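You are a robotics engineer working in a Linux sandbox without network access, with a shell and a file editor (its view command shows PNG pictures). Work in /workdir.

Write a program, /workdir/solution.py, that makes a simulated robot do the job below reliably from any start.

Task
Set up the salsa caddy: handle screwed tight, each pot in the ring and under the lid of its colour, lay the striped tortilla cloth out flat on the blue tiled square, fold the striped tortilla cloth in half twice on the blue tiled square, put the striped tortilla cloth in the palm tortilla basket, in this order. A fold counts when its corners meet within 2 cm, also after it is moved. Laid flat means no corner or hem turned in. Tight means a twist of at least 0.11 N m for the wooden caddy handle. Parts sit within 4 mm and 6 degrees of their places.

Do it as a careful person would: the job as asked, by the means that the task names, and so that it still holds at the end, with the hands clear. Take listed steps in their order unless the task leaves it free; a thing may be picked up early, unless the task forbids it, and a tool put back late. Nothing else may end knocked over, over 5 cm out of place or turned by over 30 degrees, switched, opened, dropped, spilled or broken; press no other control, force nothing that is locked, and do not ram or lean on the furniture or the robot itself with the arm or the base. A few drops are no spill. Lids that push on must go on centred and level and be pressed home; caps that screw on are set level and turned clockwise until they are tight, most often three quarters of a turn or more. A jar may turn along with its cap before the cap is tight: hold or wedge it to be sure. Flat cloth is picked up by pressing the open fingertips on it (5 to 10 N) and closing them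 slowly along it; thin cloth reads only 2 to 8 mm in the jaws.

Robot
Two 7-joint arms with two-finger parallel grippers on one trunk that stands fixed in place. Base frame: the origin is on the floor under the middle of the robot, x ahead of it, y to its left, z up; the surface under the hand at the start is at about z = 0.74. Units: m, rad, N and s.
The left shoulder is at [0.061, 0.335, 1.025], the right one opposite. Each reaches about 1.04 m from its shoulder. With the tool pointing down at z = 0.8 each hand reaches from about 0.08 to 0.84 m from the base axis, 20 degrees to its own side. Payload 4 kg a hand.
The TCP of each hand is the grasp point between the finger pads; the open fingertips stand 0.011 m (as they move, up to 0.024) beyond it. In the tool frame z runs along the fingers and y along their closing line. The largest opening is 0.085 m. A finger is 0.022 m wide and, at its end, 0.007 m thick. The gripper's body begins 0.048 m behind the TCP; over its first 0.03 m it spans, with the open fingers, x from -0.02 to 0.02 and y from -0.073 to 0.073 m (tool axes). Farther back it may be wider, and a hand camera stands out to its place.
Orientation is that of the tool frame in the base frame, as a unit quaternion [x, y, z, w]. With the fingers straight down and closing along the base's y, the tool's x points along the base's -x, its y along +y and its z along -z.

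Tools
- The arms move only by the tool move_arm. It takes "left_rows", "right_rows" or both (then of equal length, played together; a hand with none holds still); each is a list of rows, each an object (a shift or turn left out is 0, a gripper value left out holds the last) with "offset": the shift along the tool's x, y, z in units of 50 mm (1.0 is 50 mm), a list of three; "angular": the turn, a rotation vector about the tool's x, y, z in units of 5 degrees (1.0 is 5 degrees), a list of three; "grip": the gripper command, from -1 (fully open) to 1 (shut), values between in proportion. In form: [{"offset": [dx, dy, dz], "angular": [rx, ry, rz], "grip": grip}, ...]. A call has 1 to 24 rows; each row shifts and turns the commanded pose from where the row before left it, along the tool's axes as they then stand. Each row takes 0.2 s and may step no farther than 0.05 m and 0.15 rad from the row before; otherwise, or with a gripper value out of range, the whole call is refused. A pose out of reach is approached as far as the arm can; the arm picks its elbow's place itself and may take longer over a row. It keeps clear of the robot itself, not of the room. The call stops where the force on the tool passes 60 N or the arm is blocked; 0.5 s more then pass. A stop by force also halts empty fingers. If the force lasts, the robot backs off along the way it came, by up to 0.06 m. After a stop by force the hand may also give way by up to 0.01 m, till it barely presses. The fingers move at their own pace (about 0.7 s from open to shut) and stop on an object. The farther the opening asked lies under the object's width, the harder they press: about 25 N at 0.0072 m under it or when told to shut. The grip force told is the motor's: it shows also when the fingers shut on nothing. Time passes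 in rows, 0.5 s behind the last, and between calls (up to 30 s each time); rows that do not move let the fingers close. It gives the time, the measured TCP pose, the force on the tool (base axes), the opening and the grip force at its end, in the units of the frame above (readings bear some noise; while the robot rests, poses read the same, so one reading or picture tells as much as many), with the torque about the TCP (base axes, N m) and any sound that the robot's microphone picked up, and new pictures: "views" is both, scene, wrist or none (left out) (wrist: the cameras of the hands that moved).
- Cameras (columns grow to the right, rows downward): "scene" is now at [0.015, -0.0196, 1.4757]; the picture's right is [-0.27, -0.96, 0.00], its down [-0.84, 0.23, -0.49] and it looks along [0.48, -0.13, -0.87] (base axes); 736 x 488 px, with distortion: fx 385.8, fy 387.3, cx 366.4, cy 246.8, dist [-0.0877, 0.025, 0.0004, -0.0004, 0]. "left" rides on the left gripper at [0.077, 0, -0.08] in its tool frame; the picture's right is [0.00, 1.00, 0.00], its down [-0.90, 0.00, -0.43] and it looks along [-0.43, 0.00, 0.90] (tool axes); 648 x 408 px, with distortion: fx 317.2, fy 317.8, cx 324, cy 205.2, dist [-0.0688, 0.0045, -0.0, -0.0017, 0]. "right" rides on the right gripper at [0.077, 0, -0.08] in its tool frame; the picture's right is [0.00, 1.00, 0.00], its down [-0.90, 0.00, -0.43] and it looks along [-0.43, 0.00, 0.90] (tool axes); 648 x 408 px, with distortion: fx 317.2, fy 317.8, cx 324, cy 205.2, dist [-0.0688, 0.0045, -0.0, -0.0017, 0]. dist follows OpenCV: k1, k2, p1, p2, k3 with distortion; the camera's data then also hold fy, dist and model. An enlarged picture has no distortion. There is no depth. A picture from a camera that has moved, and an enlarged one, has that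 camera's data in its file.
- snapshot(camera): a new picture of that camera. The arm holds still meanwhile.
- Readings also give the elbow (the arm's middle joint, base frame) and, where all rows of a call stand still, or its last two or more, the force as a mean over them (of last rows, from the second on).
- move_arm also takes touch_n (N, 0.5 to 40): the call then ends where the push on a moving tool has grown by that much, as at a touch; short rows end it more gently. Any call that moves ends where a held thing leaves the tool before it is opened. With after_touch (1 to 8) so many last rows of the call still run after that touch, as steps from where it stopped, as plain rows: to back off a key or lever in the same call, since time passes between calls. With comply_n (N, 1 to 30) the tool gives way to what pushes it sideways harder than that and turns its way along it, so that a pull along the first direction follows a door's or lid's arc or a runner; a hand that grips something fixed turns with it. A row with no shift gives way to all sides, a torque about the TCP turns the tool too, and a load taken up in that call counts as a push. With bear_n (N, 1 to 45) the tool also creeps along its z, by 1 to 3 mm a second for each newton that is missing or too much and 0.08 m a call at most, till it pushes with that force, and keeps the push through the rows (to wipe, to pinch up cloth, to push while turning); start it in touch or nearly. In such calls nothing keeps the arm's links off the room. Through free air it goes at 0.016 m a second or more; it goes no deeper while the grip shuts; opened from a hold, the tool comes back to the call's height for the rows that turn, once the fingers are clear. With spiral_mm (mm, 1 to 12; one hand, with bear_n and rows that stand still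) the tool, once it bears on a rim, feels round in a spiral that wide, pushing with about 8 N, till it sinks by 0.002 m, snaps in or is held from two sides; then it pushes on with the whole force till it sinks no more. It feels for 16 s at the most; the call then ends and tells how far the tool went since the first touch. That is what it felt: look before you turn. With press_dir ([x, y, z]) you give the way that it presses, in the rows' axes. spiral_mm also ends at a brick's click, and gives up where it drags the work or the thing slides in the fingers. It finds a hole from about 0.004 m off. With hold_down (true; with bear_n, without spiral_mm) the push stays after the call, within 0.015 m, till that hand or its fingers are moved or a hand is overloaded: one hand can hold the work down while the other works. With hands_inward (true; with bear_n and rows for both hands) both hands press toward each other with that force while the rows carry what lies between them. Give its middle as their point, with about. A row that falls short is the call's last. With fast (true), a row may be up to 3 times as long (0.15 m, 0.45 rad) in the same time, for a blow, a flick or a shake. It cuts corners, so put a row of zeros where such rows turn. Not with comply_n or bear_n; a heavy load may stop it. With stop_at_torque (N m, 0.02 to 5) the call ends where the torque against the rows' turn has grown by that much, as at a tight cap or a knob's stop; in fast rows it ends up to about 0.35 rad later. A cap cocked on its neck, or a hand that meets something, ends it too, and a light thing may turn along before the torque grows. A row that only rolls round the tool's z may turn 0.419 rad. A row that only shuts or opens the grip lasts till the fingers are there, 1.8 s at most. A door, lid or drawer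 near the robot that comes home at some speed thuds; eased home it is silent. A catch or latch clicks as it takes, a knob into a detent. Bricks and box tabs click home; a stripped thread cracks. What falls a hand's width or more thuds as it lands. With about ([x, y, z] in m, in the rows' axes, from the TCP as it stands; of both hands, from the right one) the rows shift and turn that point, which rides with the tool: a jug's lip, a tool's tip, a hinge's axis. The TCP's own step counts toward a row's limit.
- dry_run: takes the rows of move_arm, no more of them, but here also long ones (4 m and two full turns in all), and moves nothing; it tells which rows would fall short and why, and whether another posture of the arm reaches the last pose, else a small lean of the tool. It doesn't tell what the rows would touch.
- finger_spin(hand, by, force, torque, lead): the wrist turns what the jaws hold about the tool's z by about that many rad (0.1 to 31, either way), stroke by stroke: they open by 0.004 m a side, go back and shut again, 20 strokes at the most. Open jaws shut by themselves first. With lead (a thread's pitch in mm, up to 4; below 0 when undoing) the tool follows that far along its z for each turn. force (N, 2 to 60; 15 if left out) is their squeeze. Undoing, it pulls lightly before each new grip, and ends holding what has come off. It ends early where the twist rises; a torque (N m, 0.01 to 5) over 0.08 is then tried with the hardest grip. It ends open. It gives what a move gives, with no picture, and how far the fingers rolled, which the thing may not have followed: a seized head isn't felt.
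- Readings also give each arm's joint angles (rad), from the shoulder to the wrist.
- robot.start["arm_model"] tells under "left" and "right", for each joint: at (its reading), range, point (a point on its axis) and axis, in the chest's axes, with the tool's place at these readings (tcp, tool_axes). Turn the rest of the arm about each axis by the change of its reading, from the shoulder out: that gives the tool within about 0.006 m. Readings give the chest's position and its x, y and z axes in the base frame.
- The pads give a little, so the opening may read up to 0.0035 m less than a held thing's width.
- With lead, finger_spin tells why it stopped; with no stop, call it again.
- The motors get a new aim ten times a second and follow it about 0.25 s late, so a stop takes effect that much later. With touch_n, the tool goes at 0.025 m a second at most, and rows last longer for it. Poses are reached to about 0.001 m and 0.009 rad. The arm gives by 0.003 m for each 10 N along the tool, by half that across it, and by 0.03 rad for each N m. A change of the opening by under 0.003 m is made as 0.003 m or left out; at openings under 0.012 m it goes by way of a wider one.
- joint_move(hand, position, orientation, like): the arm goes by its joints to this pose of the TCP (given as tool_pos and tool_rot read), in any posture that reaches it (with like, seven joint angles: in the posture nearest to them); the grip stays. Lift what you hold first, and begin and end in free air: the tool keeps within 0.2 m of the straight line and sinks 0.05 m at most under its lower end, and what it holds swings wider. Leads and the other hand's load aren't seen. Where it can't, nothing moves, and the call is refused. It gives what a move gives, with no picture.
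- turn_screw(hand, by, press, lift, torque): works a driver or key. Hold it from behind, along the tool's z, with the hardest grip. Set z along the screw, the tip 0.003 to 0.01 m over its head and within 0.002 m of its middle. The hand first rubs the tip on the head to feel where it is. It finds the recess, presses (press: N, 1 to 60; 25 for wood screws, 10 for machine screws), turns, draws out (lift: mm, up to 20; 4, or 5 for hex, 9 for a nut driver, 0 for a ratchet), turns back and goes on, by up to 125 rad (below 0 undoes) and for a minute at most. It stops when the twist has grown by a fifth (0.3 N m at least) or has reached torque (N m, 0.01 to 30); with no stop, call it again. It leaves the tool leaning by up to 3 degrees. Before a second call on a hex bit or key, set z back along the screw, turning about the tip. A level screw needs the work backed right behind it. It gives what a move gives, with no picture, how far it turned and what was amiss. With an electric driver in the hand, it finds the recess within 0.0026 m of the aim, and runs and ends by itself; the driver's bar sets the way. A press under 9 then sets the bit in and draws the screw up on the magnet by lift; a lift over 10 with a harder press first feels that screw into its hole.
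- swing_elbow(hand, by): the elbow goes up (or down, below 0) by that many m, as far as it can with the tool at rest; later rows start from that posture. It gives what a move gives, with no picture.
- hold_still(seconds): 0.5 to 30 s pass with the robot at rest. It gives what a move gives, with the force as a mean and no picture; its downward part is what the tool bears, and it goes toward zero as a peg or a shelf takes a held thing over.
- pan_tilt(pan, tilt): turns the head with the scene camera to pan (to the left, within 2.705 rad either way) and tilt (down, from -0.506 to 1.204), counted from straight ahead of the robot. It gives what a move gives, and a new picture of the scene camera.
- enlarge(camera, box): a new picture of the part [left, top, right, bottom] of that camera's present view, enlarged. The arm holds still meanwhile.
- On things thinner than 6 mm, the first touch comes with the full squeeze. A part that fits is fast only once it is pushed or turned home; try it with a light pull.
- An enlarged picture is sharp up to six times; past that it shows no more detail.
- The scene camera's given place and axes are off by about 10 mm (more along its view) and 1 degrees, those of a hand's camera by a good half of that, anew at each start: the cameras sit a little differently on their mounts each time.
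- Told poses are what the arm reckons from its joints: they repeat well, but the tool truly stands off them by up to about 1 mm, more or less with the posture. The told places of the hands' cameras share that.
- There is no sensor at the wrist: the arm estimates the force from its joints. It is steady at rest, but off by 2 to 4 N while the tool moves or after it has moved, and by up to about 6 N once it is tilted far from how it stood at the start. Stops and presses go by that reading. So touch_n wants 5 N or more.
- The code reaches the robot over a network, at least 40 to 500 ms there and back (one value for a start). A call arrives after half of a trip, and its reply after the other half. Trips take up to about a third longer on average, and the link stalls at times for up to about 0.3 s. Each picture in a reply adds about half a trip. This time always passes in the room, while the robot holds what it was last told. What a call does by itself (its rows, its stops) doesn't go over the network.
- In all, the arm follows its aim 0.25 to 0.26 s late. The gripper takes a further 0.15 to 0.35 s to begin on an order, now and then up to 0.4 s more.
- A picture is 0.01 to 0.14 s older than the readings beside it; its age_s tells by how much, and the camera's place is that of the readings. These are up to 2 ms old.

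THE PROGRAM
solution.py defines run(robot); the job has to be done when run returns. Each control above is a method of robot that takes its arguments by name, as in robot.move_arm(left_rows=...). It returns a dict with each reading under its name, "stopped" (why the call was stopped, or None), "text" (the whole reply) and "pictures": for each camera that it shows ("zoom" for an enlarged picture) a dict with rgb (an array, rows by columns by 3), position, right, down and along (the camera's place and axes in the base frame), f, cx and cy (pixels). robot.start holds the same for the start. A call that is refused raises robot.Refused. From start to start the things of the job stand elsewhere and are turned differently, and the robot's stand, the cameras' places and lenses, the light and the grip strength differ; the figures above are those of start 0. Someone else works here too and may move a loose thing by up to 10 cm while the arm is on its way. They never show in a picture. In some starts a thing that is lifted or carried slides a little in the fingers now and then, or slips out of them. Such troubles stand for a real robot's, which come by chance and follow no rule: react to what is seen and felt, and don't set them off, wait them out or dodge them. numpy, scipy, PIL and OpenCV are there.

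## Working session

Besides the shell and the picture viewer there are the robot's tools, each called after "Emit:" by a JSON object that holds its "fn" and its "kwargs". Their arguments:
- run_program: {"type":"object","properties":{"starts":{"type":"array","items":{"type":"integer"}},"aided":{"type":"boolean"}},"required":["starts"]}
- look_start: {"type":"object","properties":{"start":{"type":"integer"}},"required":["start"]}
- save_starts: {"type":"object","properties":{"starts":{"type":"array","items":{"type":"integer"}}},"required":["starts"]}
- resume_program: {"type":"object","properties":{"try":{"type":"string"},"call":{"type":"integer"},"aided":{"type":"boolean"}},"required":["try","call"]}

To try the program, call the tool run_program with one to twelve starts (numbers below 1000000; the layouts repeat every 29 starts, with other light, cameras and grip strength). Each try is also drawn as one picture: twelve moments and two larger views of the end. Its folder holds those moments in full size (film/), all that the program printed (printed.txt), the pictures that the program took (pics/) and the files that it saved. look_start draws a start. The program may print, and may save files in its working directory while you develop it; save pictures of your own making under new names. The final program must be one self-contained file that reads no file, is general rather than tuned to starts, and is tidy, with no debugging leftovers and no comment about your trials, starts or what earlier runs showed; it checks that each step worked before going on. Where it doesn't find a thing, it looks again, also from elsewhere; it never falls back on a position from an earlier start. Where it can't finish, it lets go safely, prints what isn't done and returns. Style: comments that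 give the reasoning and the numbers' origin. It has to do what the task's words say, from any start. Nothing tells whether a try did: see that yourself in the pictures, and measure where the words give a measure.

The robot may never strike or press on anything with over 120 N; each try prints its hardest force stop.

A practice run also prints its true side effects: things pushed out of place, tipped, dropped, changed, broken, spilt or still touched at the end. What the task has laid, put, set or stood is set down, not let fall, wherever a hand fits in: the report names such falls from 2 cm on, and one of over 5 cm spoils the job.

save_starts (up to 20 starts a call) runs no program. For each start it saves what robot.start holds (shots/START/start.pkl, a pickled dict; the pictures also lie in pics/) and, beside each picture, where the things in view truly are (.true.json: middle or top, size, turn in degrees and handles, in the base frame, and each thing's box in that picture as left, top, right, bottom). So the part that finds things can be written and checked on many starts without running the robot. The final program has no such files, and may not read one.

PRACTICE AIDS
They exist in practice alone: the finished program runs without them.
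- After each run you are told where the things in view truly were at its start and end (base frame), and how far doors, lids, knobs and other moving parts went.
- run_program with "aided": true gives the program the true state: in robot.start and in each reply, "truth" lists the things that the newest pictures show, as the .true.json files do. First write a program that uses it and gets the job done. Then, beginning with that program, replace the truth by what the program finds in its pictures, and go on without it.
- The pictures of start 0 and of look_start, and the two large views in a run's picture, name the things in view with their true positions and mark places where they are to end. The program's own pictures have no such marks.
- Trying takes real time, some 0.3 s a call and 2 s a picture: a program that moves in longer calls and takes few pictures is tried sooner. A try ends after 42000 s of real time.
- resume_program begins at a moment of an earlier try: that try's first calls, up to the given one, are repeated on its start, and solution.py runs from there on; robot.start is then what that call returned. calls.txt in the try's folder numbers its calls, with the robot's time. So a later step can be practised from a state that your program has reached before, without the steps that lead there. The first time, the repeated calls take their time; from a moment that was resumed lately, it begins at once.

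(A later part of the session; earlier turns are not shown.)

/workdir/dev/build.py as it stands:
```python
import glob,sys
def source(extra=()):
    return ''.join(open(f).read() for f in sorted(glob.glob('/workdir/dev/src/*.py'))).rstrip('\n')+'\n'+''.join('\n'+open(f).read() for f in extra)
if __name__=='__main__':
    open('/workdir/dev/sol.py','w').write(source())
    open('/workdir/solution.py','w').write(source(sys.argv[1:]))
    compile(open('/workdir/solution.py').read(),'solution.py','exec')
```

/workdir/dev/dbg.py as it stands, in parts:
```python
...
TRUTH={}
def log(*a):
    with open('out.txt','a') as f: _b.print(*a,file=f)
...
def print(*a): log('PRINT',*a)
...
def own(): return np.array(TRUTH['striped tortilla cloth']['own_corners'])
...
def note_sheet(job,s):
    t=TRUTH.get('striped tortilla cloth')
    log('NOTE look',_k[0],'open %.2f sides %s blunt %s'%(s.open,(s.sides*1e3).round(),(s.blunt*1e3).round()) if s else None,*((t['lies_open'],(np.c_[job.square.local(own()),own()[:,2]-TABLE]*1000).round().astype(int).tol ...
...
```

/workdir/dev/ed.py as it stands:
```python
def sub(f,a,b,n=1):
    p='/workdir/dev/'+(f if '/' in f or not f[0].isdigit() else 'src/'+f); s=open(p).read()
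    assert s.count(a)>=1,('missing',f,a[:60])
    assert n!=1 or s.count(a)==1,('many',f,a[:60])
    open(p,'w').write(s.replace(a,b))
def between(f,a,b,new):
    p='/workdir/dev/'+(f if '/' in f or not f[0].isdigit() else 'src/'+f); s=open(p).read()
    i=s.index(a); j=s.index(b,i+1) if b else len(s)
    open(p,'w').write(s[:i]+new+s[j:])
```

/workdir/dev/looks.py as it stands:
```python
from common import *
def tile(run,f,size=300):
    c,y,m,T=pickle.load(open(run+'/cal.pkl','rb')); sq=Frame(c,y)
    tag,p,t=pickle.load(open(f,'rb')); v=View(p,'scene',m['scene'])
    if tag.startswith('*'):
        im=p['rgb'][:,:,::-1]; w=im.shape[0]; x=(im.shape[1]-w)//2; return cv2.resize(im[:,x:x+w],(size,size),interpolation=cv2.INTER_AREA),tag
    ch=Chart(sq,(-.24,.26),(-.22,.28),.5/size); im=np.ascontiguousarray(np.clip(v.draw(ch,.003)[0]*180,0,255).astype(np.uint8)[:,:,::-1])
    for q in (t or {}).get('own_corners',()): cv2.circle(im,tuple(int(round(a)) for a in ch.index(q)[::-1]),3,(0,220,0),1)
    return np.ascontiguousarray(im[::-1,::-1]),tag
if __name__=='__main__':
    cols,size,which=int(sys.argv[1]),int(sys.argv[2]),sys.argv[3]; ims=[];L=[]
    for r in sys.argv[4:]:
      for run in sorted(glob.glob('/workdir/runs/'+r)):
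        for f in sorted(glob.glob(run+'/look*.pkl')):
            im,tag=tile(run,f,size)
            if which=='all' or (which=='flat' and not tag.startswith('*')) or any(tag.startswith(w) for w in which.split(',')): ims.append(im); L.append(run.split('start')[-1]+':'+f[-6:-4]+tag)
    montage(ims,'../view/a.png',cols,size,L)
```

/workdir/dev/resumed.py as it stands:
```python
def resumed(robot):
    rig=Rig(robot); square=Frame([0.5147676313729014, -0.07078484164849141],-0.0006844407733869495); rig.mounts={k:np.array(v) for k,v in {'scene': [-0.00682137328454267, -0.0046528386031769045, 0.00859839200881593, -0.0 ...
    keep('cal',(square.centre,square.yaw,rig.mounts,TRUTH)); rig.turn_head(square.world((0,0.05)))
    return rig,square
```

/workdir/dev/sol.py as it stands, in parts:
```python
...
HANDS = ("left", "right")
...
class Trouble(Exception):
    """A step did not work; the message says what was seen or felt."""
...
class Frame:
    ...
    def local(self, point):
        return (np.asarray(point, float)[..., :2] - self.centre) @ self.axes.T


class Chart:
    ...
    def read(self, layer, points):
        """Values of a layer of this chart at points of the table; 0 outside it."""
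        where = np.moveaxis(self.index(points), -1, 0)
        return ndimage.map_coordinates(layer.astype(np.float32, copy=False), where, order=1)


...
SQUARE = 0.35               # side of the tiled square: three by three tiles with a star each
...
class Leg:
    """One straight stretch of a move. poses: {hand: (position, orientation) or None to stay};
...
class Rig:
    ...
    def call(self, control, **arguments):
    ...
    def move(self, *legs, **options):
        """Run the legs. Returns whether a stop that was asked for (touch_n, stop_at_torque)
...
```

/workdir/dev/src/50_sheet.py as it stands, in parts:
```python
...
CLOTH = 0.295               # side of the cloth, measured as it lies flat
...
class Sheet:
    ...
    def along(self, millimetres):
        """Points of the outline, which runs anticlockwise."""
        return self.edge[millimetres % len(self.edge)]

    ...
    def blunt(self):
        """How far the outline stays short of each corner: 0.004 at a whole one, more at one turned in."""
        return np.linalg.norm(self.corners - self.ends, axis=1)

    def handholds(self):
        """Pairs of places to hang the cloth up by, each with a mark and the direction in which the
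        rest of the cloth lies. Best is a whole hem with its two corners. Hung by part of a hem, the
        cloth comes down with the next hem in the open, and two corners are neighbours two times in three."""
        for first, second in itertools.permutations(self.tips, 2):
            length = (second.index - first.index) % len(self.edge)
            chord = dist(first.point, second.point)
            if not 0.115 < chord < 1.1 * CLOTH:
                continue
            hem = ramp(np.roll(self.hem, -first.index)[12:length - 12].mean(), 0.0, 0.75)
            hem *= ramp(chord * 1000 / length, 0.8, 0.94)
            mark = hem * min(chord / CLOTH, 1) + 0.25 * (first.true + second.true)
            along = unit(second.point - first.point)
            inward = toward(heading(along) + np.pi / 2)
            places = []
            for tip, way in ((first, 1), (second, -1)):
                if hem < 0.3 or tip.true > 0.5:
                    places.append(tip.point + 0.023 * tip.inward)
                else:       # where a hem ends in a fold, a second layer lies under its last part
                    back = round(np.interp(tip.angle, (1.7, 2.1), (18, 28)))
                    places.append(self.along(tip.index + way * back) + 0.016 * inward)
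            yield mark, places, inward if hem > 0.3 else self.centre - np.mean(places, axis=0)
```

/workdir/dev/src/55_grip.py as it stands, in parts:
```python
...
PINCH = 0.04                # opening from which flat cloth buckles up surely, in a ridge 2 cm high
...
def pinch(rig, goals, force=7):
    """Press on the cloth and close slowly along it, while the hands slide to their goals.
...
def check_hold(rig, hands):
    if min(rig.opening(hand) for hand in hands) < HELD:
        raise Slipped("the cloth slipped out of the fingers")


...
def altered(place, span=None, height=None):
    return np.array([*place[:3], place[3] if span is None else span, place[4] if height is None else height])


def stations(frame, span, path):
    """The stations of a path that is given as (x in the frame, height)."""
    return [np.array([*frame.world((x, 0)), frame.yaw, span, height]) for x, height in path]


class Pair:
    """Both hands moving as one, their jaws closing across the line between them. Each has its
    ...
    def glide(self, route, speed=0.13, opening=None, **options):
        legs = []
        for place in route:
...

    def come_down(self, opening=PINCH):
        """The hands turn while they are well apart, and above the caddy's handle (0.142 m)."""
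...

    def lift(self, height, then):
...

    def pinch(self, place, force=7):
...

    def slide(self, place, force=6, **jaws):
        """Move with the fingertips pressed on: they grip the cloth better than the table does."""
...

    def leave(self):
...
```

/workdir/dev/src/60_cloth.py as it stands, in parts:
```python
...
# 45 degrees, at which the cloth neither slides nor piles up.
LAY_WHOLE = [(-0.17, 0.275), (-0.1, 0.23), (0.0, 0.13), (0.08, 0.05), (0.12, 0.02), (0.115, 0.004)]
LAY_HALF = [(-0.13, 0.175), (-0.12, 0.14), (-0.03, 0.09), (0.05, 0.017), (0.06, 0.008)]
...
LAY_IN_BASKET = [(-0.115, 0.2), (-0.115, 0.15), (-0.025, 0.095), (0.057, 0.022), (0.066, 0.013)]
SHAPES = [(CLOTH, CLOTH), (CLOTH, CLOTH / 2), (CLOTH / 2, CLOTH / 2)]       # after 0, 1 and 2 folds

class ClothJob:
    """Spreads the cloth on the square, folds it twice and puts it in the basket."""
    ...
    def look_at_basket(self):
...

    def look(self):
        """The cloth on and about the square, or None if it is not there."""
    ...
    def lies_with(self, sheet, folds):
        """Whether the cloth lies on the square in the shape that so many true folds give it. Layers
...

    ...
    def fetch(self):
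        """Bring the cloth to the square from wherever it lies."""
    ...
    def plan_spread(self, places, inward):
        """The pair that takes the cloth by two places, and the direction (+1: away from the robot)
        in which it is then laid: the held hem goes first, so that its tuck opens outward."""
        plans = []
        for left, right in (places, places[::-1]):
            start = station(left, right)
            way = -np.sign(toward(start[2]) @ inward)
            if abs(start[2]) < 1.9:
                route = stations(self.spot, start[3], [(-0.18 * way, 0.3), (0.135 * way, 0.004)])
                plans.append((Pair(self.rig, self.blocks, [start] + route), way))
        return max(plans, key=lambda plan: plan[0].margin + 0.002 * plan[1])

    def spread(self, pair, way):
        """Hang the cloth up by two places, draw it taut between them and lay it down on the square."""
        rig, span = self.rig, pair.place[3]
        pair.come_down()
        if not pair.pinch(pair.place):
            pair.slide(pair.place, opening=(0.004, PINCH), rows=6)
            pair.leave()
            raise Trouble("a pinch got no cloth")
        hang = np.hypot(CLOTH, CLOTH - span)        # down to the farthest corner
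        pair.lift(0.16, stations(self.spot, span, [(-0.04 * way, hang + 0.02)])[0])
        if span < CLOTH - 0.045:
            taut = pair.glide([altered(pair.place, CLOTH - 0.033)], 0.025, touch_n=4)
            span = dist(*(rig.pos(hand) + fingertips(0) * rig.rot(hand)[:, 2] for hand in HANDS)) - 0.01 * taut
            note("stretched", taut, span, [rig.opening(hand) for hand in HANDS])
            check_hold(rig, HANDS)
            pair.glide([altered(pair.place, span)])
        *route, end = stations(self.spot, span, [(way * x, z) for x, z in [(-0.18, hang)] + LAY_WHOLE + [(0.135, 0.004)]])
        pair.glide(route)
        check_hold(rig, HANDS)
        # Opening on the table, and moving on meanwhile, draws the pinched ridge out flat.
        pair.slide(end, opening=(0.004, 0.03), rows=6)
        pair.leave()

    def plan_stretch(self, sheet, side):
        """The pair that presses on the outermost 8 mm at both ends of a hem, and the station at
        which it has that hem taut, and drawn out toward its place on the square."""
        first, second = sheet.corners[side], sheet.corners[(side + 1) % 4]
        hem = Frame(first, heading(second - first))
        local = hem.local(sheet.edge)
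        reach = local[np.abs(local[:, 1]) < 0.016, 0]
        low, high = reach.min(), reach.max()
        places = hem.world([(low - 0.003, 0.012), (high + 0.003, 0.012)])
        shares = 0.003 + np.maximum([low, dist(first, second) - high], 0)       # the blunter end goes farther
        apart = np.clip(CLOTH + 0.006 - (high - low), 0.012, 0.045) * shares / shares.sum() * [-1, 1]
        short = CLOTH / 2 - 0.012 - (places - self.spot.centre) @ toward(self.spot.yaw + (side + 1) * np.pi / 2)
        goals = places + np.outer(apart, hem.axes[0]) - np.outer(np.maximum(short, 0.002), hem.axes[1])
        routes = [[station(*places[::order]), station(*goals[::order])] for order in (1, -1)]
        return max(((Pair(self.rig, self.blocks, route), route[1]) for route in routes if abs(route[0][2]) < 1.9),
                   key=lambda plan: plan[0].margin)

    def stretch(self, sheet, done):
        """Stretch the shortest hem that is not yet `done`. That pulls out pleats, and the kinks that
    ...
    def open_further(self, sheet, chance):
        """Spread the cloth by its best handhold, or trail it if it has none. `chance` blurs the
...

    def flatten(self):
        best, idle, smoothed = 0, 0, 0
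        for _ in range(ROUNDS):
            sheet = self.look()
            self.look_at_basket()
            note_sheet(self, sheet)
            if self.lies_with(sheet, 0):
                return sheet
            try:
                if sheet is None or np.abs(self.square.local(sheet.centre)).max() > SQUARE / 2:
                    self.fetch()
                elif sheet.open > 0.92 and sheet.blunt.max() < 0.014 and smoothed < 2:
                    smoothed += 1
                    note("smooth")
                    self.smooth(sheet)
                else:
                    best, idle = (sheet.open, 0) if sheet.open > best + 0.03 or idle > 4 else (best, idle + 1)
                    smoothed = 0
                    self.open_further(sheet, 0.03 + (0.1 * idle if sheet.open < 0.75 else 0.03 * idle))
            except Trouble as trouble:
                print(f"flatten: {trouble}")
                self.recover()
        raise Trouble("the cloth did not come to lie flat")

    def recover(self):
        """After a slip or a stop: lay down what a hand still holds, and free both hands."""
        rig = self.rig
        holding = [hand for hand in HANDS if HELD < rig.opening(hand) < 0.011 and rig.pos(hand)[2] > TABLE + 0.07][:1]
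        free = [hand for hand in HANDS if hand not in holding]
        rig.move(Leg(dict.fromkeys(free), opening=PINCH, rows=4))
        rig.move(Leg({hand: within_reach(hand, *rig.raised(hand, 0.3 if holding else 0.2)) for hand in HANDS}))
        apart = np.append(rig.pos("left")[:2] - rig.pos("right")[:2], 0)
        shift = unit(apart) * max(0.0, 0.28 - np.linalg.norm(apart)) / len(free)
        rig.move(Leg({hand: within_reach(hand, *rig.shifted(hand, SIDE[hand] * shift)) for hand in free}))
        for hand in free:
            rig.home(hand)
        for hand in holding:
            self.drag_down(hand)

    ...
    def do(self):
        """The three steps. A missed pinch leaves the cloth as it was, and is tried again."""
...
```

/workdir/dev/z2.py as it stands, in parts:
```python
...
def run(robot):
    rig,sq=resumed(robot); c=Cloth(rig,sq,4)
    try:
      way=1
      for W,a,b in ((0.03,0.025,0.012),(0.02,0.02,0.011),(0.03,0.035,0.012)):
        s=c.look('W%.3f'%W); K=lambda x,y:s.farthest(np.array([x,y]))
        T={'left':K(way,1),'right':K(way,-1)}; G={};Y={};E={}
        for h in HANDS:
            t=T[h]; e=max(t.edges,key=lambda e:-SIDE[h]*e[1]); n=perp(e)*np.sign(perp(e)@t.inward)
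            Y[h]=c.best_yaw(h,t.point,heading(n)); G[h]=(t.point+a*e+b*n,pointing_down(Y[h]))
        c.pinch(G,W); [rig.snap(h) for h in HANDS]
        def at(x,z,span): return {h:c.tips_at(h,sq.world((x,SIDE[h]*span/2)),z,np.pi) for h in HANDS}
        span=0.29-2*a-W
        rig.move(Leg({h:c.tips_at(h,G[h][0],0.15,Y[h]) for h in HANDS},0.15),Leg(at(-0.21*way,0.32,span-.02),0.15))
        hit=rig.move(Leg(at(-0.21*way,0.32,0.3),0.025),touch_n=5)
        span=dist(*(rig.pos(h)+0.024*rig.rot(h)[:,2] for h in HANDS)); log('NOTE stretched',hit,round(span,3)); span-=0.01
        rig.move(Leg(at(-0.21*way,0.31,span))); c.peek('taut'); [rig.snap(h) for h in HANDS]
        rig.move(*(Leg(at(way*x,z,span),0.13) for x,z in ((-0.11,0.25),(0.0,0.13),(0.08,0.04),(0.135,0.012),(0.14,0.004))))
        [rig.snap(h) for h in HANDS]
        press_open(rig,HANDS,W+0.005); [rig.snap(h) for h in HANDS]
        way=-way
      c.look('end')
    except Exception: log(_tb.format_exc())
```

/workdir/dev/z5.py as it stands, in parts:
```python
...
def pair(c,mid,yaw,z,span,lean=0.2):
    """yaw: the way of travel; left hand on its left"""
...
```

```bash
cd /workdir/dev && python3 - <<'E'
from ed import *
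between('60_cloth.py','LAY_WHOLE = ','SHAPES =','''LAY_WHOLE = [(-0.18, 0.258), (-0.09, 0.218), (0.058, 0.055), (0.088, 0.025), (0.076, 0.004)]
LAY_HALF = [(-0.17, 0.175), (-0.16, 0.14), (-0.03, 0.1), (0.05, 0.017), (0.06, 0.008)]
# Into the basket the packet is drawn over the near rim, which keeps all four layers trailing.
LAY_IN_BASKET = [(-0.115, 0.2), (-0.115, 0.145), (-0.025, 0.095), (0.057, 0.022), (0.066, 0.013)]
''')
sub('60_cloth.py','[(-0.18 * way, 0.3), (0.135 * way, 0.004)]','[(-0.19 * way, 0.3), (0.12 * way, 0.004)]')
sub('60_cloth.py','touch_n=4)','touch_n=5)')
between('60_cloth.py','        *route, end = stations(self.spot, span','    def plan_stretch','''        pair.glide(stations(self.spot, span, [(way * x, z) for x, z in [(-0.19, hang - 0.008)] + LAY_WHOLE]))
        check_hold(rig, HANDS)
        # The last step back has brushed the hem outward. Opening on the table, and moving on and
        # apart meanwhile, draws the pinched ridge out flat.
        pair.slide(stations(self.spot, span + 0.008, [(0.12 * way, 0.004)])[0], 8, opening=(0.004, PINCH), rows=8)
        pair.leave()

''')
between('60_cloth.py','    def flatten(self):','    def recover','''    def flatten(self):
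        best, idle, stretched = 0, 0, set()
        for _ in range(ROUNDS):
            sheet = self.look()
            self.look_at_basket()
            note_sheet(self, sheet)
            try:
                if sheet is None or np.abs(self.square.local(sheet.centre)).max() > SQUARE / 2:
                    self.fetch()
                elif sheet.open > 0.85 and sheet.blunt.max() < 0.025 and self.stretch(sheet, stretched):
                    continue
                elif self.lies_with(sheet, 0):
                    return sheet
                else:
                    best, idle = (sheet.open, 0) if sheet.open > best + 0.03 or idle > 4 else (best, idle + 1)
                    stretched.clear()
                    self.open_further(sheet, 0.03 + (0.1 * idle if sheet.open < 0.75 else 0.03 * idle))
            except Trouble as trouble:
                print(f"flatten: {trouble}")
                self.recover()
        raise Trouble("the cloth did not come to lie flat")

''')
between('50_sheet.py','            places = []\n','            yield mark','''            # Whole corners are pinched so far in that the hem itself stays out of the jaws.
            places = [first.point + 0.018 * along + 0.03 * inward, second.point - 0.018 * along + 0.03 * inward]
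            if hem < 0.3 or chord < 0.85 * CLOTH or self.chart.read(self.depth, places).min() < 0.012:
                # Where a hem ends in a fold, a second layer lies under its last part.
                places = [tip.point + 0.023 * tip.inward if hem < 0.3 or tip.true > 0.5 else
                          self.along(tip.index + way * round(np.interp(tip.angle, (1.7, 2.1), (18, 28)))) + 0.016 * inward
                          for tip, way in ((first, 1), (second, -1))]
''')
E
cat > z10.py <<'E'
def run(robot):
    rig,sq=resumed(robot)
    try:
        c=ClothJob(rig,sq,np.array(TRUTH['stone caddy base']['centre'][:2]))
        c.do(); log('NOTE DONE')
    except Exception: log(_tb.format_exc())
    o=own(); log('END',TRUTH['striped tortilla cloth'],np.linalg.norm(o[:,None]-o,axis=2).max())
ROUNDS=5
E
python3 build.py dbg.py resumed.py z10.py
```

```text
(no output)
```

Emit:
{"fn": "resume_program", "kwargs": {"try": "019_start47", "call": 80, "aided": true}}

```text
start 47: the program ran to its end; ended at 277 s after 43 calls; force stops 0; side effects: none; picture: runs/026_start47/film.png
truly, at the start (base frame, m): stone caddy base middle [0.658, -0.358, 0.756], turned 92.0 degrees; red salsa pot middle [0.455, -0.256, 0.765], turned -4.0 degrees; red pot lid middle [0.373, -0.584, 0.761], turned -153.0 degrees; green salsa pot middle [0.499, -0.383, 0.769], turned 38.0 degrees; green pot lid middle [0.346, -0.379, 0.763], turned 87.0 degrees; white cream pot middle [0.395, -0.47, 0.769], turned -126.0 degrees; white pot lid middle [0.37, -0.291, 0.763], turned 167.0 degrees; wooden caddy handle middle [0.455, -0.545, 0.81], turned -90.0 degrees; striped tortilla cloth middle [0.707, 0.329, 0.756], its own corners [[0.773, 0.249, 0.741], [0.765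, 0.332, 0.744], [0.699, 0.348, 0.766], [0.747, 0.293, 0.77]], 21% lying open; blue tiled square top [0.515, -0.07, 0.74], turned 90.0 degrees; tortilla basket top [0.446, 0.239, 0.745], turned -95.0 degrees; palm tortilla basket middle [0.446, 0.239, 0.76], turned -95.0 degrees; purple prep board middle [0.425, -0.425, 0.744], turned -90.0 degrees
truly, at the end (base frame, m): stone caddy base middle [0.658, -0.358, 0.756], turned 92.0 degrees; red salsa pot middle [0.455, -0.256, 0.765], turned -4.0 degrees; red pot lid middle [0.373, -0.584, 0.761], turned -153.0 degrees; green salsa pot middle [0.499, -0.383, 0.769], turned 38.0 degrees; green pot lid middle [0.346, -0.379, 0.763], turned 87.0 degrees; white cream pot middle [0.395, -0.47, 0.769], turned -126.0 degrees; white pot lid middle [0.37, -0.291, 0.763], turned 167.0 degrees; wooden caddy handle middle [0.455, -0.545, 0.81], turned -90.0 degrees; striped tortilla cloth middle [0.519, -0.055, 0.743], its own corners [[0.37, 0.023, 0.741], [0.661, 0.012, 0.748], [0.674, -0.005, 0.747], [0.378, 0.018, 0.741]], 49% lying open; blue tiled square top [0.515, -0.07, 0.74], turned 90.0 degrees; tortilla basket top [0.446, 0.239, 0.745], turned -95.0 degrees; purple prep board middle [0.425, -0.425, 0.744], turned -90.0 degrees; palm tortilla basket middle [0.446, 0.239, 0.76], turned -95.0 degrees
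```

```bash
cd /workdir/dev; R=$(ls -d ../runs/* | tail -1); echo $R; grep -v "^  #" $R/out.txt | cut -c1-220
```

```text
../runs/026_start47
NOTE basket 0.1713 [0.447  0.2373] -0.1047
NOTE look 1 open 0.93 sides [286. 290. 281. 280.] blunt [17.  5.  7.  5.] 0.93 [[-145, 167, 1], [136, 143, 13], [138, -125, 1], [-139, -121, 1]]
NOTE act S3:29
NOTE pair [ 0.6423 -0.0609 -0.0032  0.2769  0.004 ] (0, 0) 0.0149
NOTE basket 0.1705 [0.449  0.2373] -0.0698
NOTE look 2 open 0.96 sides [284. 287. 288. 290.] blunt [1. 3. 8. 4.] 0.97 [[-144, 165, 1], [141, 165, 6], [151, -128, 1], [-139, -121, 1]]
NOTE act S2:14x
NOTE act S1:13
NOTE pair [ 0.3838 -0.05    0.0104  0.2926  0.004 ] (0, 0) 0.015
NOTE basket 0.1721 [0.447  0.2373] -0.1047
NOTE look 3 open 0.98 sides [285. 293. 292. 288.] blunt [2. 1. 4. 2.] 0.97 [[-146, 168, 1], [141, 165, 6], [150, -128, 1], [-143, -129, 1]]
NOTE pair [ 0.5136 -0.054  -1.5805  0.2486  0.004 ] (0, 0) 0.0148
NOTE pinch [0.0021, 0.0021] [35.5, 36.2]
NOTE lifted [0.0021, 0.0021]
NOTE look 4 open 0.50 sides [304. 150. 295. 138.] blunt [12.  3.  8.  4.] 0.49 [[-145, 94, 1], [146, 83, 8], [159, 66, 7], [-137, 89, 1]]
Traceback (most recent call last):
  File "solution.py", line 1783, in run
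    c.do(); log('NOTE DONE')
    ~~~~^^
  File "solution.py", line 1671, in do
    raise Trouble(f"the corners do not meet after fold {folds}")
<run_path>.Trouble: the corners do not meet after fold 1

END {'name': 'striped tortilla cloth', 'centre': [0.519, -0.055, 0.743], 'corners': [[0.369, -0.121, 0.754], [0.662, -0.12, 0.753], [0.661, 0.012, 0.748], [0.37, 0.023, 0.741]], 'top_z': 0.768, 'own_corners': [[0.37, 0.0
```

```bash
cd /workdir/dev && python3 lk.py 4 400 026 47:1-4
```

```text
(no output)
```

View /workdir/view/a.png

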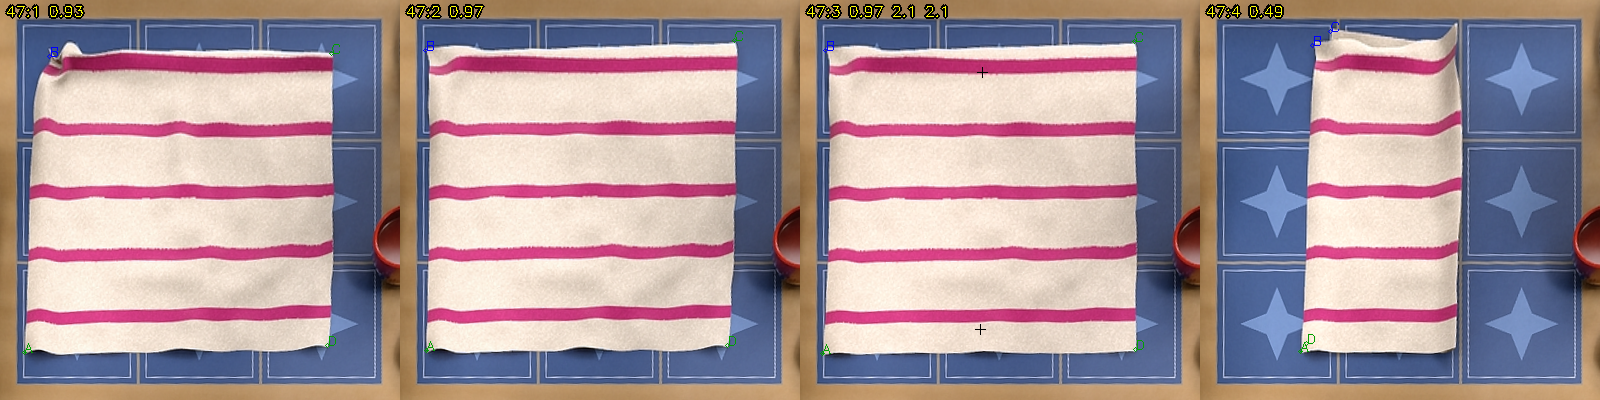

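```bash
cd /workdir/dev && cut -c1-250 ../runs/026_start47/out.txt | sed -n 28,70p; sed -n '100,125p' ../runs/026_start47/calls.txt | cut -c1-100
```

```text
  #19 move_arm t=224.4 real=68  l[7] p=[0.3799, 0.1017, 0.9234] F=[1.6, 2.1, -1.6] Mz=-0.36 o=0.0049 g=0.0 q7=-2.189 e=[0.18, 0.255, 1.4209] r[7] p=[0.3797, -0.205, 0.9241] F=[2.6, -1.4, -2.1] Mz=-0.03 o=0.0056 g=0.0 q7=-1.869 e=[0.15, -0.284, 1.4329
  #20 move_arm t=225.6 real=69  l[2] p=[0.3797, 0.1019, 0.9637] F=[0.2, 0.4, 0.0] Mz=-0.19 o=0.0049 g=0.0 q7=-2.187 e=[0.1619, 0.2669, 1.428] r[2] p=[0.379, -0.2051, 0.9637] F=[0.7, -0.8, -2.7] Mz=0.01 o=0.0056 g=0.0 q7=-1.895 e=[0.1261, -0.2971, 1.4
  #21 move_arm t=228.8 real=72  l[13] p=[0.4606, 0.3375, 1.0507] F=[0.2, 2.0, -2.0] Mz=-0.31 o=0.0049 g=0.2 q7=0.016 e=[0.1549, 0.3409, 1.435] r[13] p=[0.4592, -0.4227, 1.0494] F=[1.4, -1.1, -0.2] Mz=0.0 o=0.0056 g=0.1 q7=0.284 e=[0.1649, -0.3431, 1.
  #22 enlarge scene
  #23 enlarge scene
NOTE basket 0.1721 [0.447  0.2373] -0.1047
NOTE look 3 open 0.98 sides [285. 293. 292. 288.] blunt [2. 1. 4. 2.] 0.97 [[-146, 168, 1], [141, 165, 6], [150, -128, 1], [-143, -129, 1]]
NOTE pair [ 0.5136 -0.054  -1.5805  0.2486  0.004 ] (0, 0) 0.0148
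  #24 move_arm t=235.3 real=80  l[24] p=[0.6358, -0.0383, 0.9567] F=[1.6, 1.1, 0.1] Mz=-0.04 o=0.0399 g=0.0 q7=-0.597 e=[0.367, 0.151, 1.25] r[24] p=[0.3871, -0.0678, 0.9576] F=[1.3, -1.1, -0.8] Mz=0.07 o=0.0403 g=0.2 q7=2.103 e=[0.218, -0.2879, 1.41
  #25 move_arm t=237.4 real=84  l[6] p=[0.6358, -0.054, 0.7658] F=[0.1, 2.9, 0.2] Mz=-0.22 o=0.0399 g=0.0 q7=-0.709 e=[0.37, 0.1201, 1.2159] r[6] p=[0.3903, -0.0534, 0.7677] F=[2.9, 0.4, -0.2] Mz=0.02 o=0.0403 g=0.0 q7=2.004 e=[0.317, -0.2141, 1.337]
  #26 move_arm t=238.8 real=89 {'bear_n': 8} l[4] p=[0.6372, -0.055, 0.7651] F=[-0.8, 5.0, 8.0] Mz=-0.22 o=0.0403 g=0.9 q7=-0.705 e=[0.3721, 0.12, 1.2139] r[4] p=[0.3904, -0.0531, 0.7636] F=[0.9, -1.6, 8.8] Mz=-0.03 o=0.0409 g=0.9 q7=1.998 e=[0.32, -
  #27 move_arm t=240.2 real=94 {'bear_n': 8} l[4] p=[0.638, -0.055, 0.7648] F=[0.0, 3.5, 6.8] Mz=-0.14 o=0.0399 g=0.9 q7=-0.702 e=[0.373, 0.1209, 1.2131] r[4] p=[0.3904, -0.0532, 0.7637] F=[1.2, -1.4, 6.7] Mz=-0.03 o=0.0409 g=0.9 q7=1.998 e=[0.32, -0
  #28 move_arm t=246.8 real=128 {'bear_n': 8} l[13] p=[0.6358, -0.0547, 0.7662] F=[1.3, 0.7, 9.5] Mz=-0.29 o=0.0021 g=35.5 q7=-0.702 e=[0.371, 0.1218, 1.2172] r[13] p=[0.391, -0.0523, 0.7655] F=[3.7, -0.7, 6.5] Mz=-0.1 o=0.0021 g=36.2 q7=2.007 e=[0.3
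NOTE pinch [0.0021, 0.0021] [35.5, 36.2]
  #29 move_arm t=252.4 real=160  l[21] p=[0.6356, 0.1195, 0.932] F=[-0.4, 2.1, -1.3] Mz=-0.1 o=0.0021 g=35.9 q7=-0.421 e=[0.333, 0.2429, 1.333] r[21] p=[0.3905, 0.1178, 0.9345] F=[1.2, -0.8, -1.3] Mz=0.05 o=0.0021 g=35.5 q7=1.963 e=[0.2841, -0.162, 1
  #30 move_arm t=254.4 real=171  l[3] p=[0.6356, 0.1195, 0.932] F=[-0.4, 2.2, -1.3] Mz=-0.11 o=0.0021 g=35.8 q7=-0.421 e=[0.333, 0.2429, 1.333] r[3] p=[0.3898, 0.119, 0.9343] F=[1.7, -1.0, -1.5] Mz=0.04 o=0.0021 g=35.6 q7=1.96 e=[0.2829, -0.1612, 1.3
NOTE lifted [0.0021, 0.0021]
  #31 move_arm t=258.4 real=195  l[17] p=[0.6354, -0.1119, 0.7718] F=[0.9, 0.6, 2.2] Mz=-0.11 o=0.0021 g=35.3 q7=-0.745 e=[0.3659, 0.0849, 1.178] r[17] p=[0.3897, -0.1114, 0.773] F=[2.0, -1.2, -0.7] Mz=-0.12 o=0.0021 g=35.9 q7=2.066 e=[0.3159, -0.256
  #32 move_arm t=260.4 real=205  l[4] p=[0.6356, -0.1112, 0.7716] F=[0.9, -1.0, -0.1] Mz=-0.08 o=0.022 g=0.1 q7=-0.745 e=[0.3662, 0.0859, 1.179] r[4] p=[0.3897, -0.1114, 0.7731] F=[2.0, -1.0, -1.1] Mz=-0.11 o=0.022 g=0.0 q7=2.066 e=[0.315, -0.2561, 1
  #33 move_arm t=261.6 real=208  l[2] p=[0.6354, -0.1109, 0.8037] F=[0.9, 1.4, 1.3] Mz=-0.12 o=0.022 g=0.0 q7=-0.728 e=[0.362, 0.0899, 1.192] r[2] p=[0.3907, -0.1102, 0.8039] F=[1.9, 0.1, -1.1] Mz=0.01 o=0.022 g=0.0 q7=2.11 e=[0.3, -0.275, 1.3661]  
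  #34 move_arm t=263.7 real=210  l[7] p=[0.6368, -0.1101, 0.9225] F=[-0.9, 1.5, -1.4] Mz=-0.2 o=0.022 g=0.0 q7=-0.679 e=[0.3631, 0.096, 1.1978] r[7] p=[0.391, -0.1104, 0.9236] F=[2.5, -1.4, -1.0] Mz=-0.04 o=0.022 g=0.1 q7=2.258 e=[0.2319, -0.315, 1.4
  #35 move_arm t=264.7 real=210  l[2] p=[0.6413, -0.1083, 0.9641] F=[-0.2, 2.4, -0.3] Mz=-0.11 o=0.022 g=0.2 q7=-0.653 e=[0.3611, 0.1172, 1.2272] r[2] p=[0.3844, -0.1109, 0.9636] F=[1.9, -1.3, 0.3] Mz=-0.17 o=0.022 g=0.0 q7=2.3 e=[0.2041, -0.3231, 1.
  #36 move_arm t=270.2 real=215  l[24] p=[0.466, 0.3195, 1.0444] F=[2.2, 1.1, -0.7] Mz=-0.11 o=0.022 g=0.0 q7=-0.024 e=[0.158, 0.34, 1.4341] r[24] p=[0.4567, -0.4103, 1.0469] F=[1.3, -0.1, 0.2] Mz=0.02 o=0.022 g=0.0 q7=0.33 e=[0.157, -0.353, 1.434]  
  #37 move_arm t=271.1 real=216  l[1] p=[0.4592, 0.3375, 1.0474] F=[2.1, 1.2, -0.2] Mz=-0.11 o=0.022 g=0.1 q7=0.016 e=[0.153, 0.3421, 1.4349] r[1] p=[0.4601, -0.4226, 1.0513] F=[2.4, -1.0, -0.2] Mz=-0.03 o=0.022 g=0.1 q7=0.241 e=[0.161, -0.3549, 1.43
  #38 enlarge scene
NOTE look 4 open 0.50 sides [304. 150. 295. 138.] blunt [12.  3.  8.  4.] 0.49 [[-145, 94, 1], [146, 83, 8], [159, 66, 7], [-137, 89, 1]]
  #39 move_arm t=273.2 real=218  l[4] p=[0.4591, 0.3371, 1.0474] F=[2.0, 1.1, -0.2] Mz=-0.1 o=0.0399 g=0.0 q7=0.014 e=[0.153, 0.3421, 1.4349] r[4] p=[0.4597, -0.4223, 1.0509] F=[2.0, -0.9, -1.3] Mz=-0.02 o=0.0399 g=0.3 q7=0.239 e=[0.161, -0.3549, 1.4
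  #40 move_arm t=274.0 real=219  l[1] p=[0.4591, 0.3371, 1.0474] F=[2.0, 1.1, -0.2] Mz=-0.11 o=0.0399 g=0.1 q7=0.014 e=[0.153, 0.3421, 1.4349] r[1] p=[0.4596, -0.4223, 1.0509] F=[1.8, -0.9, -1.2] Mz=-0.02 o=0.0399 g=0.1 q7=0.239 e=[0.161, -0.3549, 1.
  #41 move_arm t=274.8 real=220  l[1] p=[0.4591, 0.3371, 1.0474] F=[2.1, 1.1, -0.3] Mz=-0.11 o=0.0399 g=0.1 q7=0.014 e=[0.153, 0.3421, 1.4349] r[1] p=[0.4596, -0.4223, 1.0509] F=[1.9, -0.8, -1.2] Mz=-0.02 o=0.0399 g=0.0 q7=0.239 e=[0.161, -0.3549, 1.
  #42 joint_move t=276.1 real=221 {'hand': 'left'} l[0] p=[0.4601, 0.3998, 1.0503] F=[0.8, 0.8, -0.9] Mz=-0.02 o=0.0399 g=0.1 q7=0.176 e=[0.1572, 0.3531, 1.434]  
  #43 joint_move t=277.1 real=221 {'hand': 'right'} r[0] p=[0.4597, -0.3999, 1.0502] F=[2.0, -0.9, -0.7] Mz=-0.12 o=0.0399 g=0.1 q7=0.182 e=[0.1581, -0.35, 1.4339]  
Traceback (most recent call last):
  File "solution.py", line 1783, in run
    c.do(); log('NOTE DONE')
    ~~~~^^
  File "solution.py", line 1671, in do
    raise Trouble(f"the corners do not meet after fold {folds}")
<run_path>.Trouble: the corners do not meet after fold 1

END {'name': 'striped tortilla cloth', 'centre': [0.519, -0.055, 0.743], 'corners': [[0.369, -0.121, 0.754], [0.662, -0.12, 0.753], [0.661, 0.012, 0.748], [0.37, 0.023, 0.741]], 'top_z': 0.768, 'own_corners': [[0.37, 0.023, 0.741], [0.661, 0.012, 0.7
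100 225.6 s move_arm
101 228.8 s move_arm
102 228.9 s enlarge
103 229.2 s enlarge
104 235.3 s move_arm
105 237.4 s move_arm
106 238.8 s move_arm
107 240.2 s move_arm
108 246.8 s move_arm
109 252.4 s move_arm
110 254.4 s move_arm
111 258.4 s move_arm
112 260.4 s move_arm
113 261.6 s move_arm
114 263.7 s move_arm
115 264.7 s move_arm
116 270.2 s move_arm
117 271.1 s move_arm
118 271.3 s enlarge
119 273.2 s move_arm
120 274.0 s move_arm
121 274.8 s move_arm
122 276.1 s joint_move
123 277.1 s joint_move
```

View /workdir/runs/026_start47/film.png

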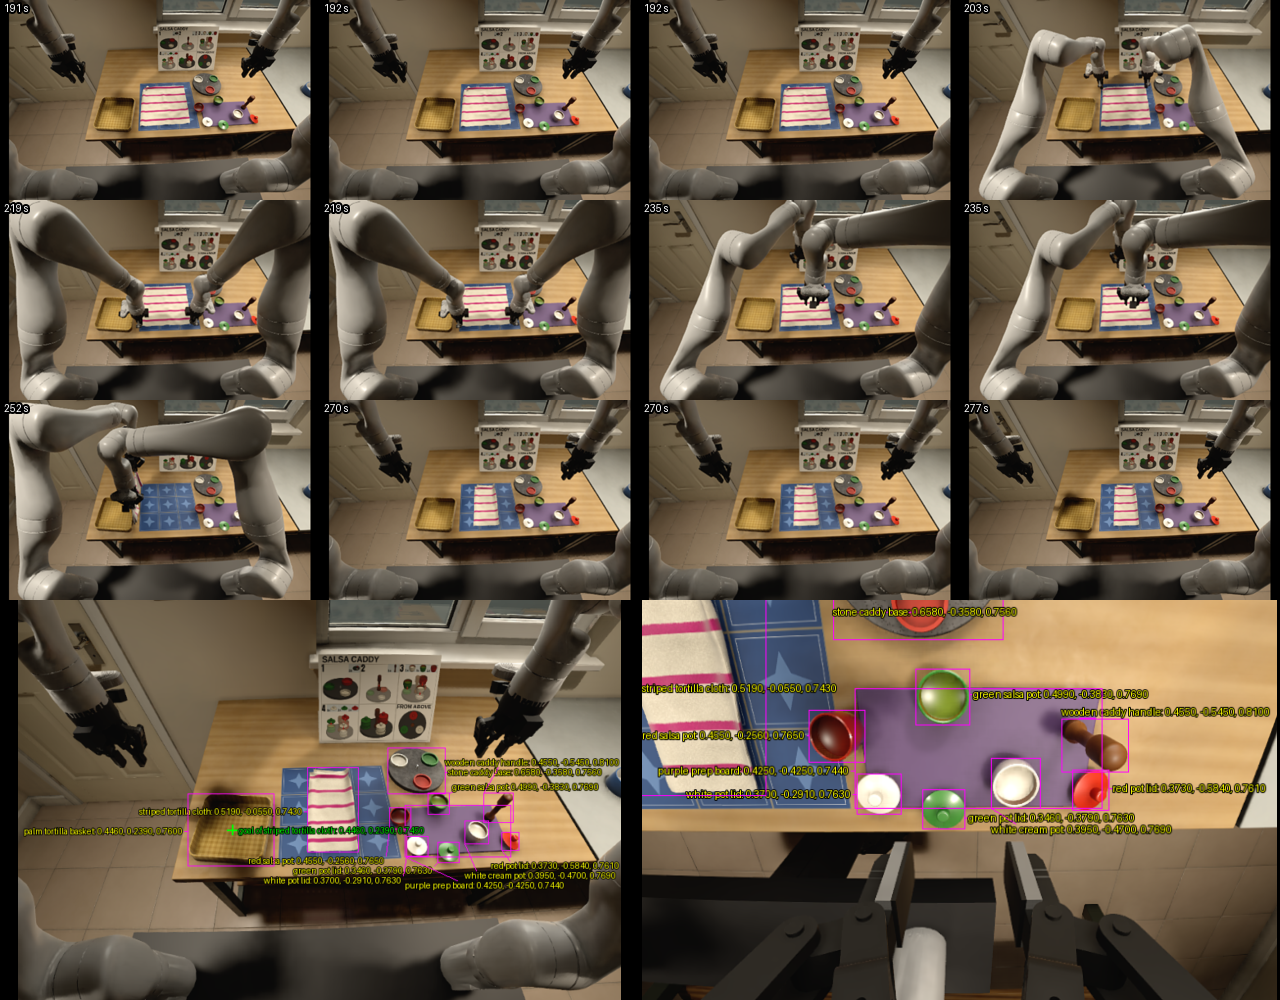

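```bash
cd /workdir/dev && cat > z11.py <<'E'
def carry_doubled(self, start, frame, path, shift=(0, 0)):
        route = stations(frame, start[3], path)
        pair = Pair(self.rig, self.blocks, [start, route[0], altered(route[-1], height=0.05)])
        pair.come_down()
        caught = pair.pinch(start + [*shift, 0, 0, 0], 8)
        pk=lambda:[self.rig.call('enlarge',camera=h,box=[64,20,584,348]) for h in HANDS]
        pk()
        pair.lift(route[0][4], route[0]); pk()
        pair.glide(route[1:2], 0.1)
        for p in [(route[1]+route[2])/2,route[2],(route[2]+route[3])/2]:
            pair.glide([p], 0.1); pk()
        pair.glide(route[3:], 0.1); pk()
        self.rig.move(Leg(dict.fromkeys(HANDS), opening=0.022, rows=4))
        pair.leave()
ClothJob.carry_doubled=carry_doubled
E
python3 build.py dbg.py resumed.py z10.py z11.py
```

```text
(no output)
```

Emit:
{"fn": "resume_program", "kwargs": {"try": "019_start47", "call": 80, "aided": true}}

```text
start 47: the program ran to its end; ended at 414 s after 137 calls; force stops 1, the hardest at 73 N; side effects: none; picture: runs/027_start47/film.png
truly, at the start (base frame, m): stone caddy base middle [0.658, -0.358, 0.756], turned 92.0 degrees; red salsa pot middle [0.455, -0.256, 0.765], turned -4.0 degrees; red pot lid middle [0.373, -0.584, 0.761], turned -153.0 degrees; green salsa pot middle [0.499, -0.383, 0.769], turned 38.0 degrees; green pot lid middle [0.346, -0.379, 0.763], turned 87.0 degrees; white cream pot middle [0.395, -0.47, 0.769], turned -126.0 degrees; white pot lid middle [0.37, -0.291, 0.763], turned 167.0 degrees; wooden caddy handle middle [0.455, -0.545, 0.81], turned -90.0 degrees; striped tortilla cloth middle [0.707, 0.329, 0.756], its own corners [[0.773, 0.249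, 0.741], [0.765, 0.332, 0.744], [0.699, 0.348, 0.766], [0.747, 0.293, 0.77]], 21% lying open; blue tiled square top [0.515, -0.07, 0.74], turned 90.0 degrees; tortilla basket top [0.446, 0.239, 0.745], turned -95.0 degrees; palm tortilla basket middle [0.446, 0.239, 0.76], turned -95.0 degrees; purple prep board middle [0.425, -0.425, 0.744], turned -90.0 degrees
truly, at the end (base frame, m): stone caddy base middle [0.658, -0.358, 0.756], turned 92.0 degrees; red salsa pot middle [0.455, -0.256, 0.765], turned -4.0 degrees; red pot lid middle [0.373, -0.584, 0.761], turned -153.0 degrees; green salsa pot middle [0.499, -0.383, 0.769], turned 38.0 degrees; green pot lid middle [0.346, -0.379, 0.763], turned 87.0 degrees; white cream pot middle [0.395, -0.47, 0.769], turned -126.0 degrees; white pot lid middle [0.37, -0.291, 0.763], turned 167.0 degrees; wooden caddy handle middle [0.455, -0.545, 0.81], turned -90.0 degrees; striped tortilla cloth middle [0.451, 0.243, 0.748], its own corners [[0.388, 0.323, 0.751], [0.393, 0.321, 0.746], [0.391, 0.323, 0.746], [0.388, 0.316, 0.752]], 26% lying open; blue tiled square top [0.515, -0.07, 0.74], turned 90.0 degrees; tortilla basket top [0.446, 0.239, 0.745], turned -95.0 degrees; purple prep board middle [0.425, -0.425, 0.744], turned -90.0 degrees; palm tortilla basket middle [0.446, 0.239, 0.76], turned -95.0 degrees
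```

```bash
cd /workdir/dev; R=$(ls -d ../runs/* | tail -1); echo $R; grep -v "^  #" $R/out.txt | cut -c1-220 | grep -v "basket 0\|pair"; ls $R/pics/*.png | wc -l
```

```text
../runs/027_start47
NOTE look 1 open 0.93 sides [287. 289. 280. 280.] blunt [17.  5.  7.  5.] 0.93 [[-145, 167, 1], [136, 143, 13], [138, -125, 1], [-139, -121, 1]]
NOTE act S3:29
NOTE look 2 open 0.96 sides [284. 287. 286. 291.] blunt [3. 3. 7. 4.] 0.97 [[-145, 166, 1], [142, 167, 8], [149, -127, 1], [-139, -121, 1]]
NOTE act S2:16x
NOTE act S1:14
NOTE look 3 open 0.98 sides [284. 293. 291. 291.] blunt [3. 0. 4. 3.] 0.97 [[-146, 167, 1], [142, 166, 9], [149, -127, 1], [-143, -129, 1]]
NOTE act S0:11
PRINT flatten: stopped in row 2 (left hand): the force on the tool passed its limit at 73 N (the readings are from after the stop); the commanded pose is now the measured one
NOTE look 4 open 0.98 sides [291. 291. 289. 292.] blunt [5. 1. 3. 3.] 0.98 [[-148, 167, 1], [144, 173, 8], [153, -122, 1], [-140, -128, 1]]
NOTE pinch [0.0021, 0.0021] [14.5, 16.3]
NOTE lifted [0.0021, 0.0021]
NOTE look 5 open 0.49 sides [298. 138. 290. 149.] blunt [2. 3. 5. 1.] 0.49 [[-149, 93, 1], [145, 92, 10], [145, 92, 8], [-147, 85, 3]]
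NOTE pinch [0.0032, 0.0035] [36.0, 11.7]
NOTE lifted [0.0028, 0.0035]
NOTE look 6 open 0.26 sides [156. 145. 152. 146.] blunt [4. 6. 6. 3.] 0.26 [[-70, 84, 5], [-56, 84, 1], [-65, 82, 1], [-70, 77, 7]]
NOTE pinch [0.0032, 0.0024] [36.1, 36.0]
NOTE lifted [0.0032, 0.0024]
NOTE look 7 open 0.11 sides [157.  55. 145.  68.] blunt [3. 3. 1. 3.] 0.26 [[-127, 394, 11], [-122, 392, 6], [-124, 394, 6], [-127, 387, 12]]
NOTE look 8 open 0.22 sides [152. 149. 103. 144.] blunt [ 1. 10.  3.  5.] 0.26 [[-127, 394, 11], [-122, 392, 6], [-124, 394, 6], [-127, 387, 12]]
Traceback (most recent call last):
  File "solution.py", line 1783, in run
    c.do(); log('NOTE DONE')
    ~~~~^^
  File "solution.py", line 1679, in do
    raise Trouble("the cloth is not seen folded in the basket")
<run_path>.Trouble: the cloth is not seen folded in the basket

END {'name': 'striped tortilla cloth', 'centre': [0.451, 0.243, 0.748], 'corners': [[0.373, 0.175, 0.746], [0.516, 0.16, 0.756], [0.534, 0.304, 0.757], [0.388, 0.323, 0.751]], 'top_z': 0.761, 'own_corners': [[0.388, 0.32
51
```

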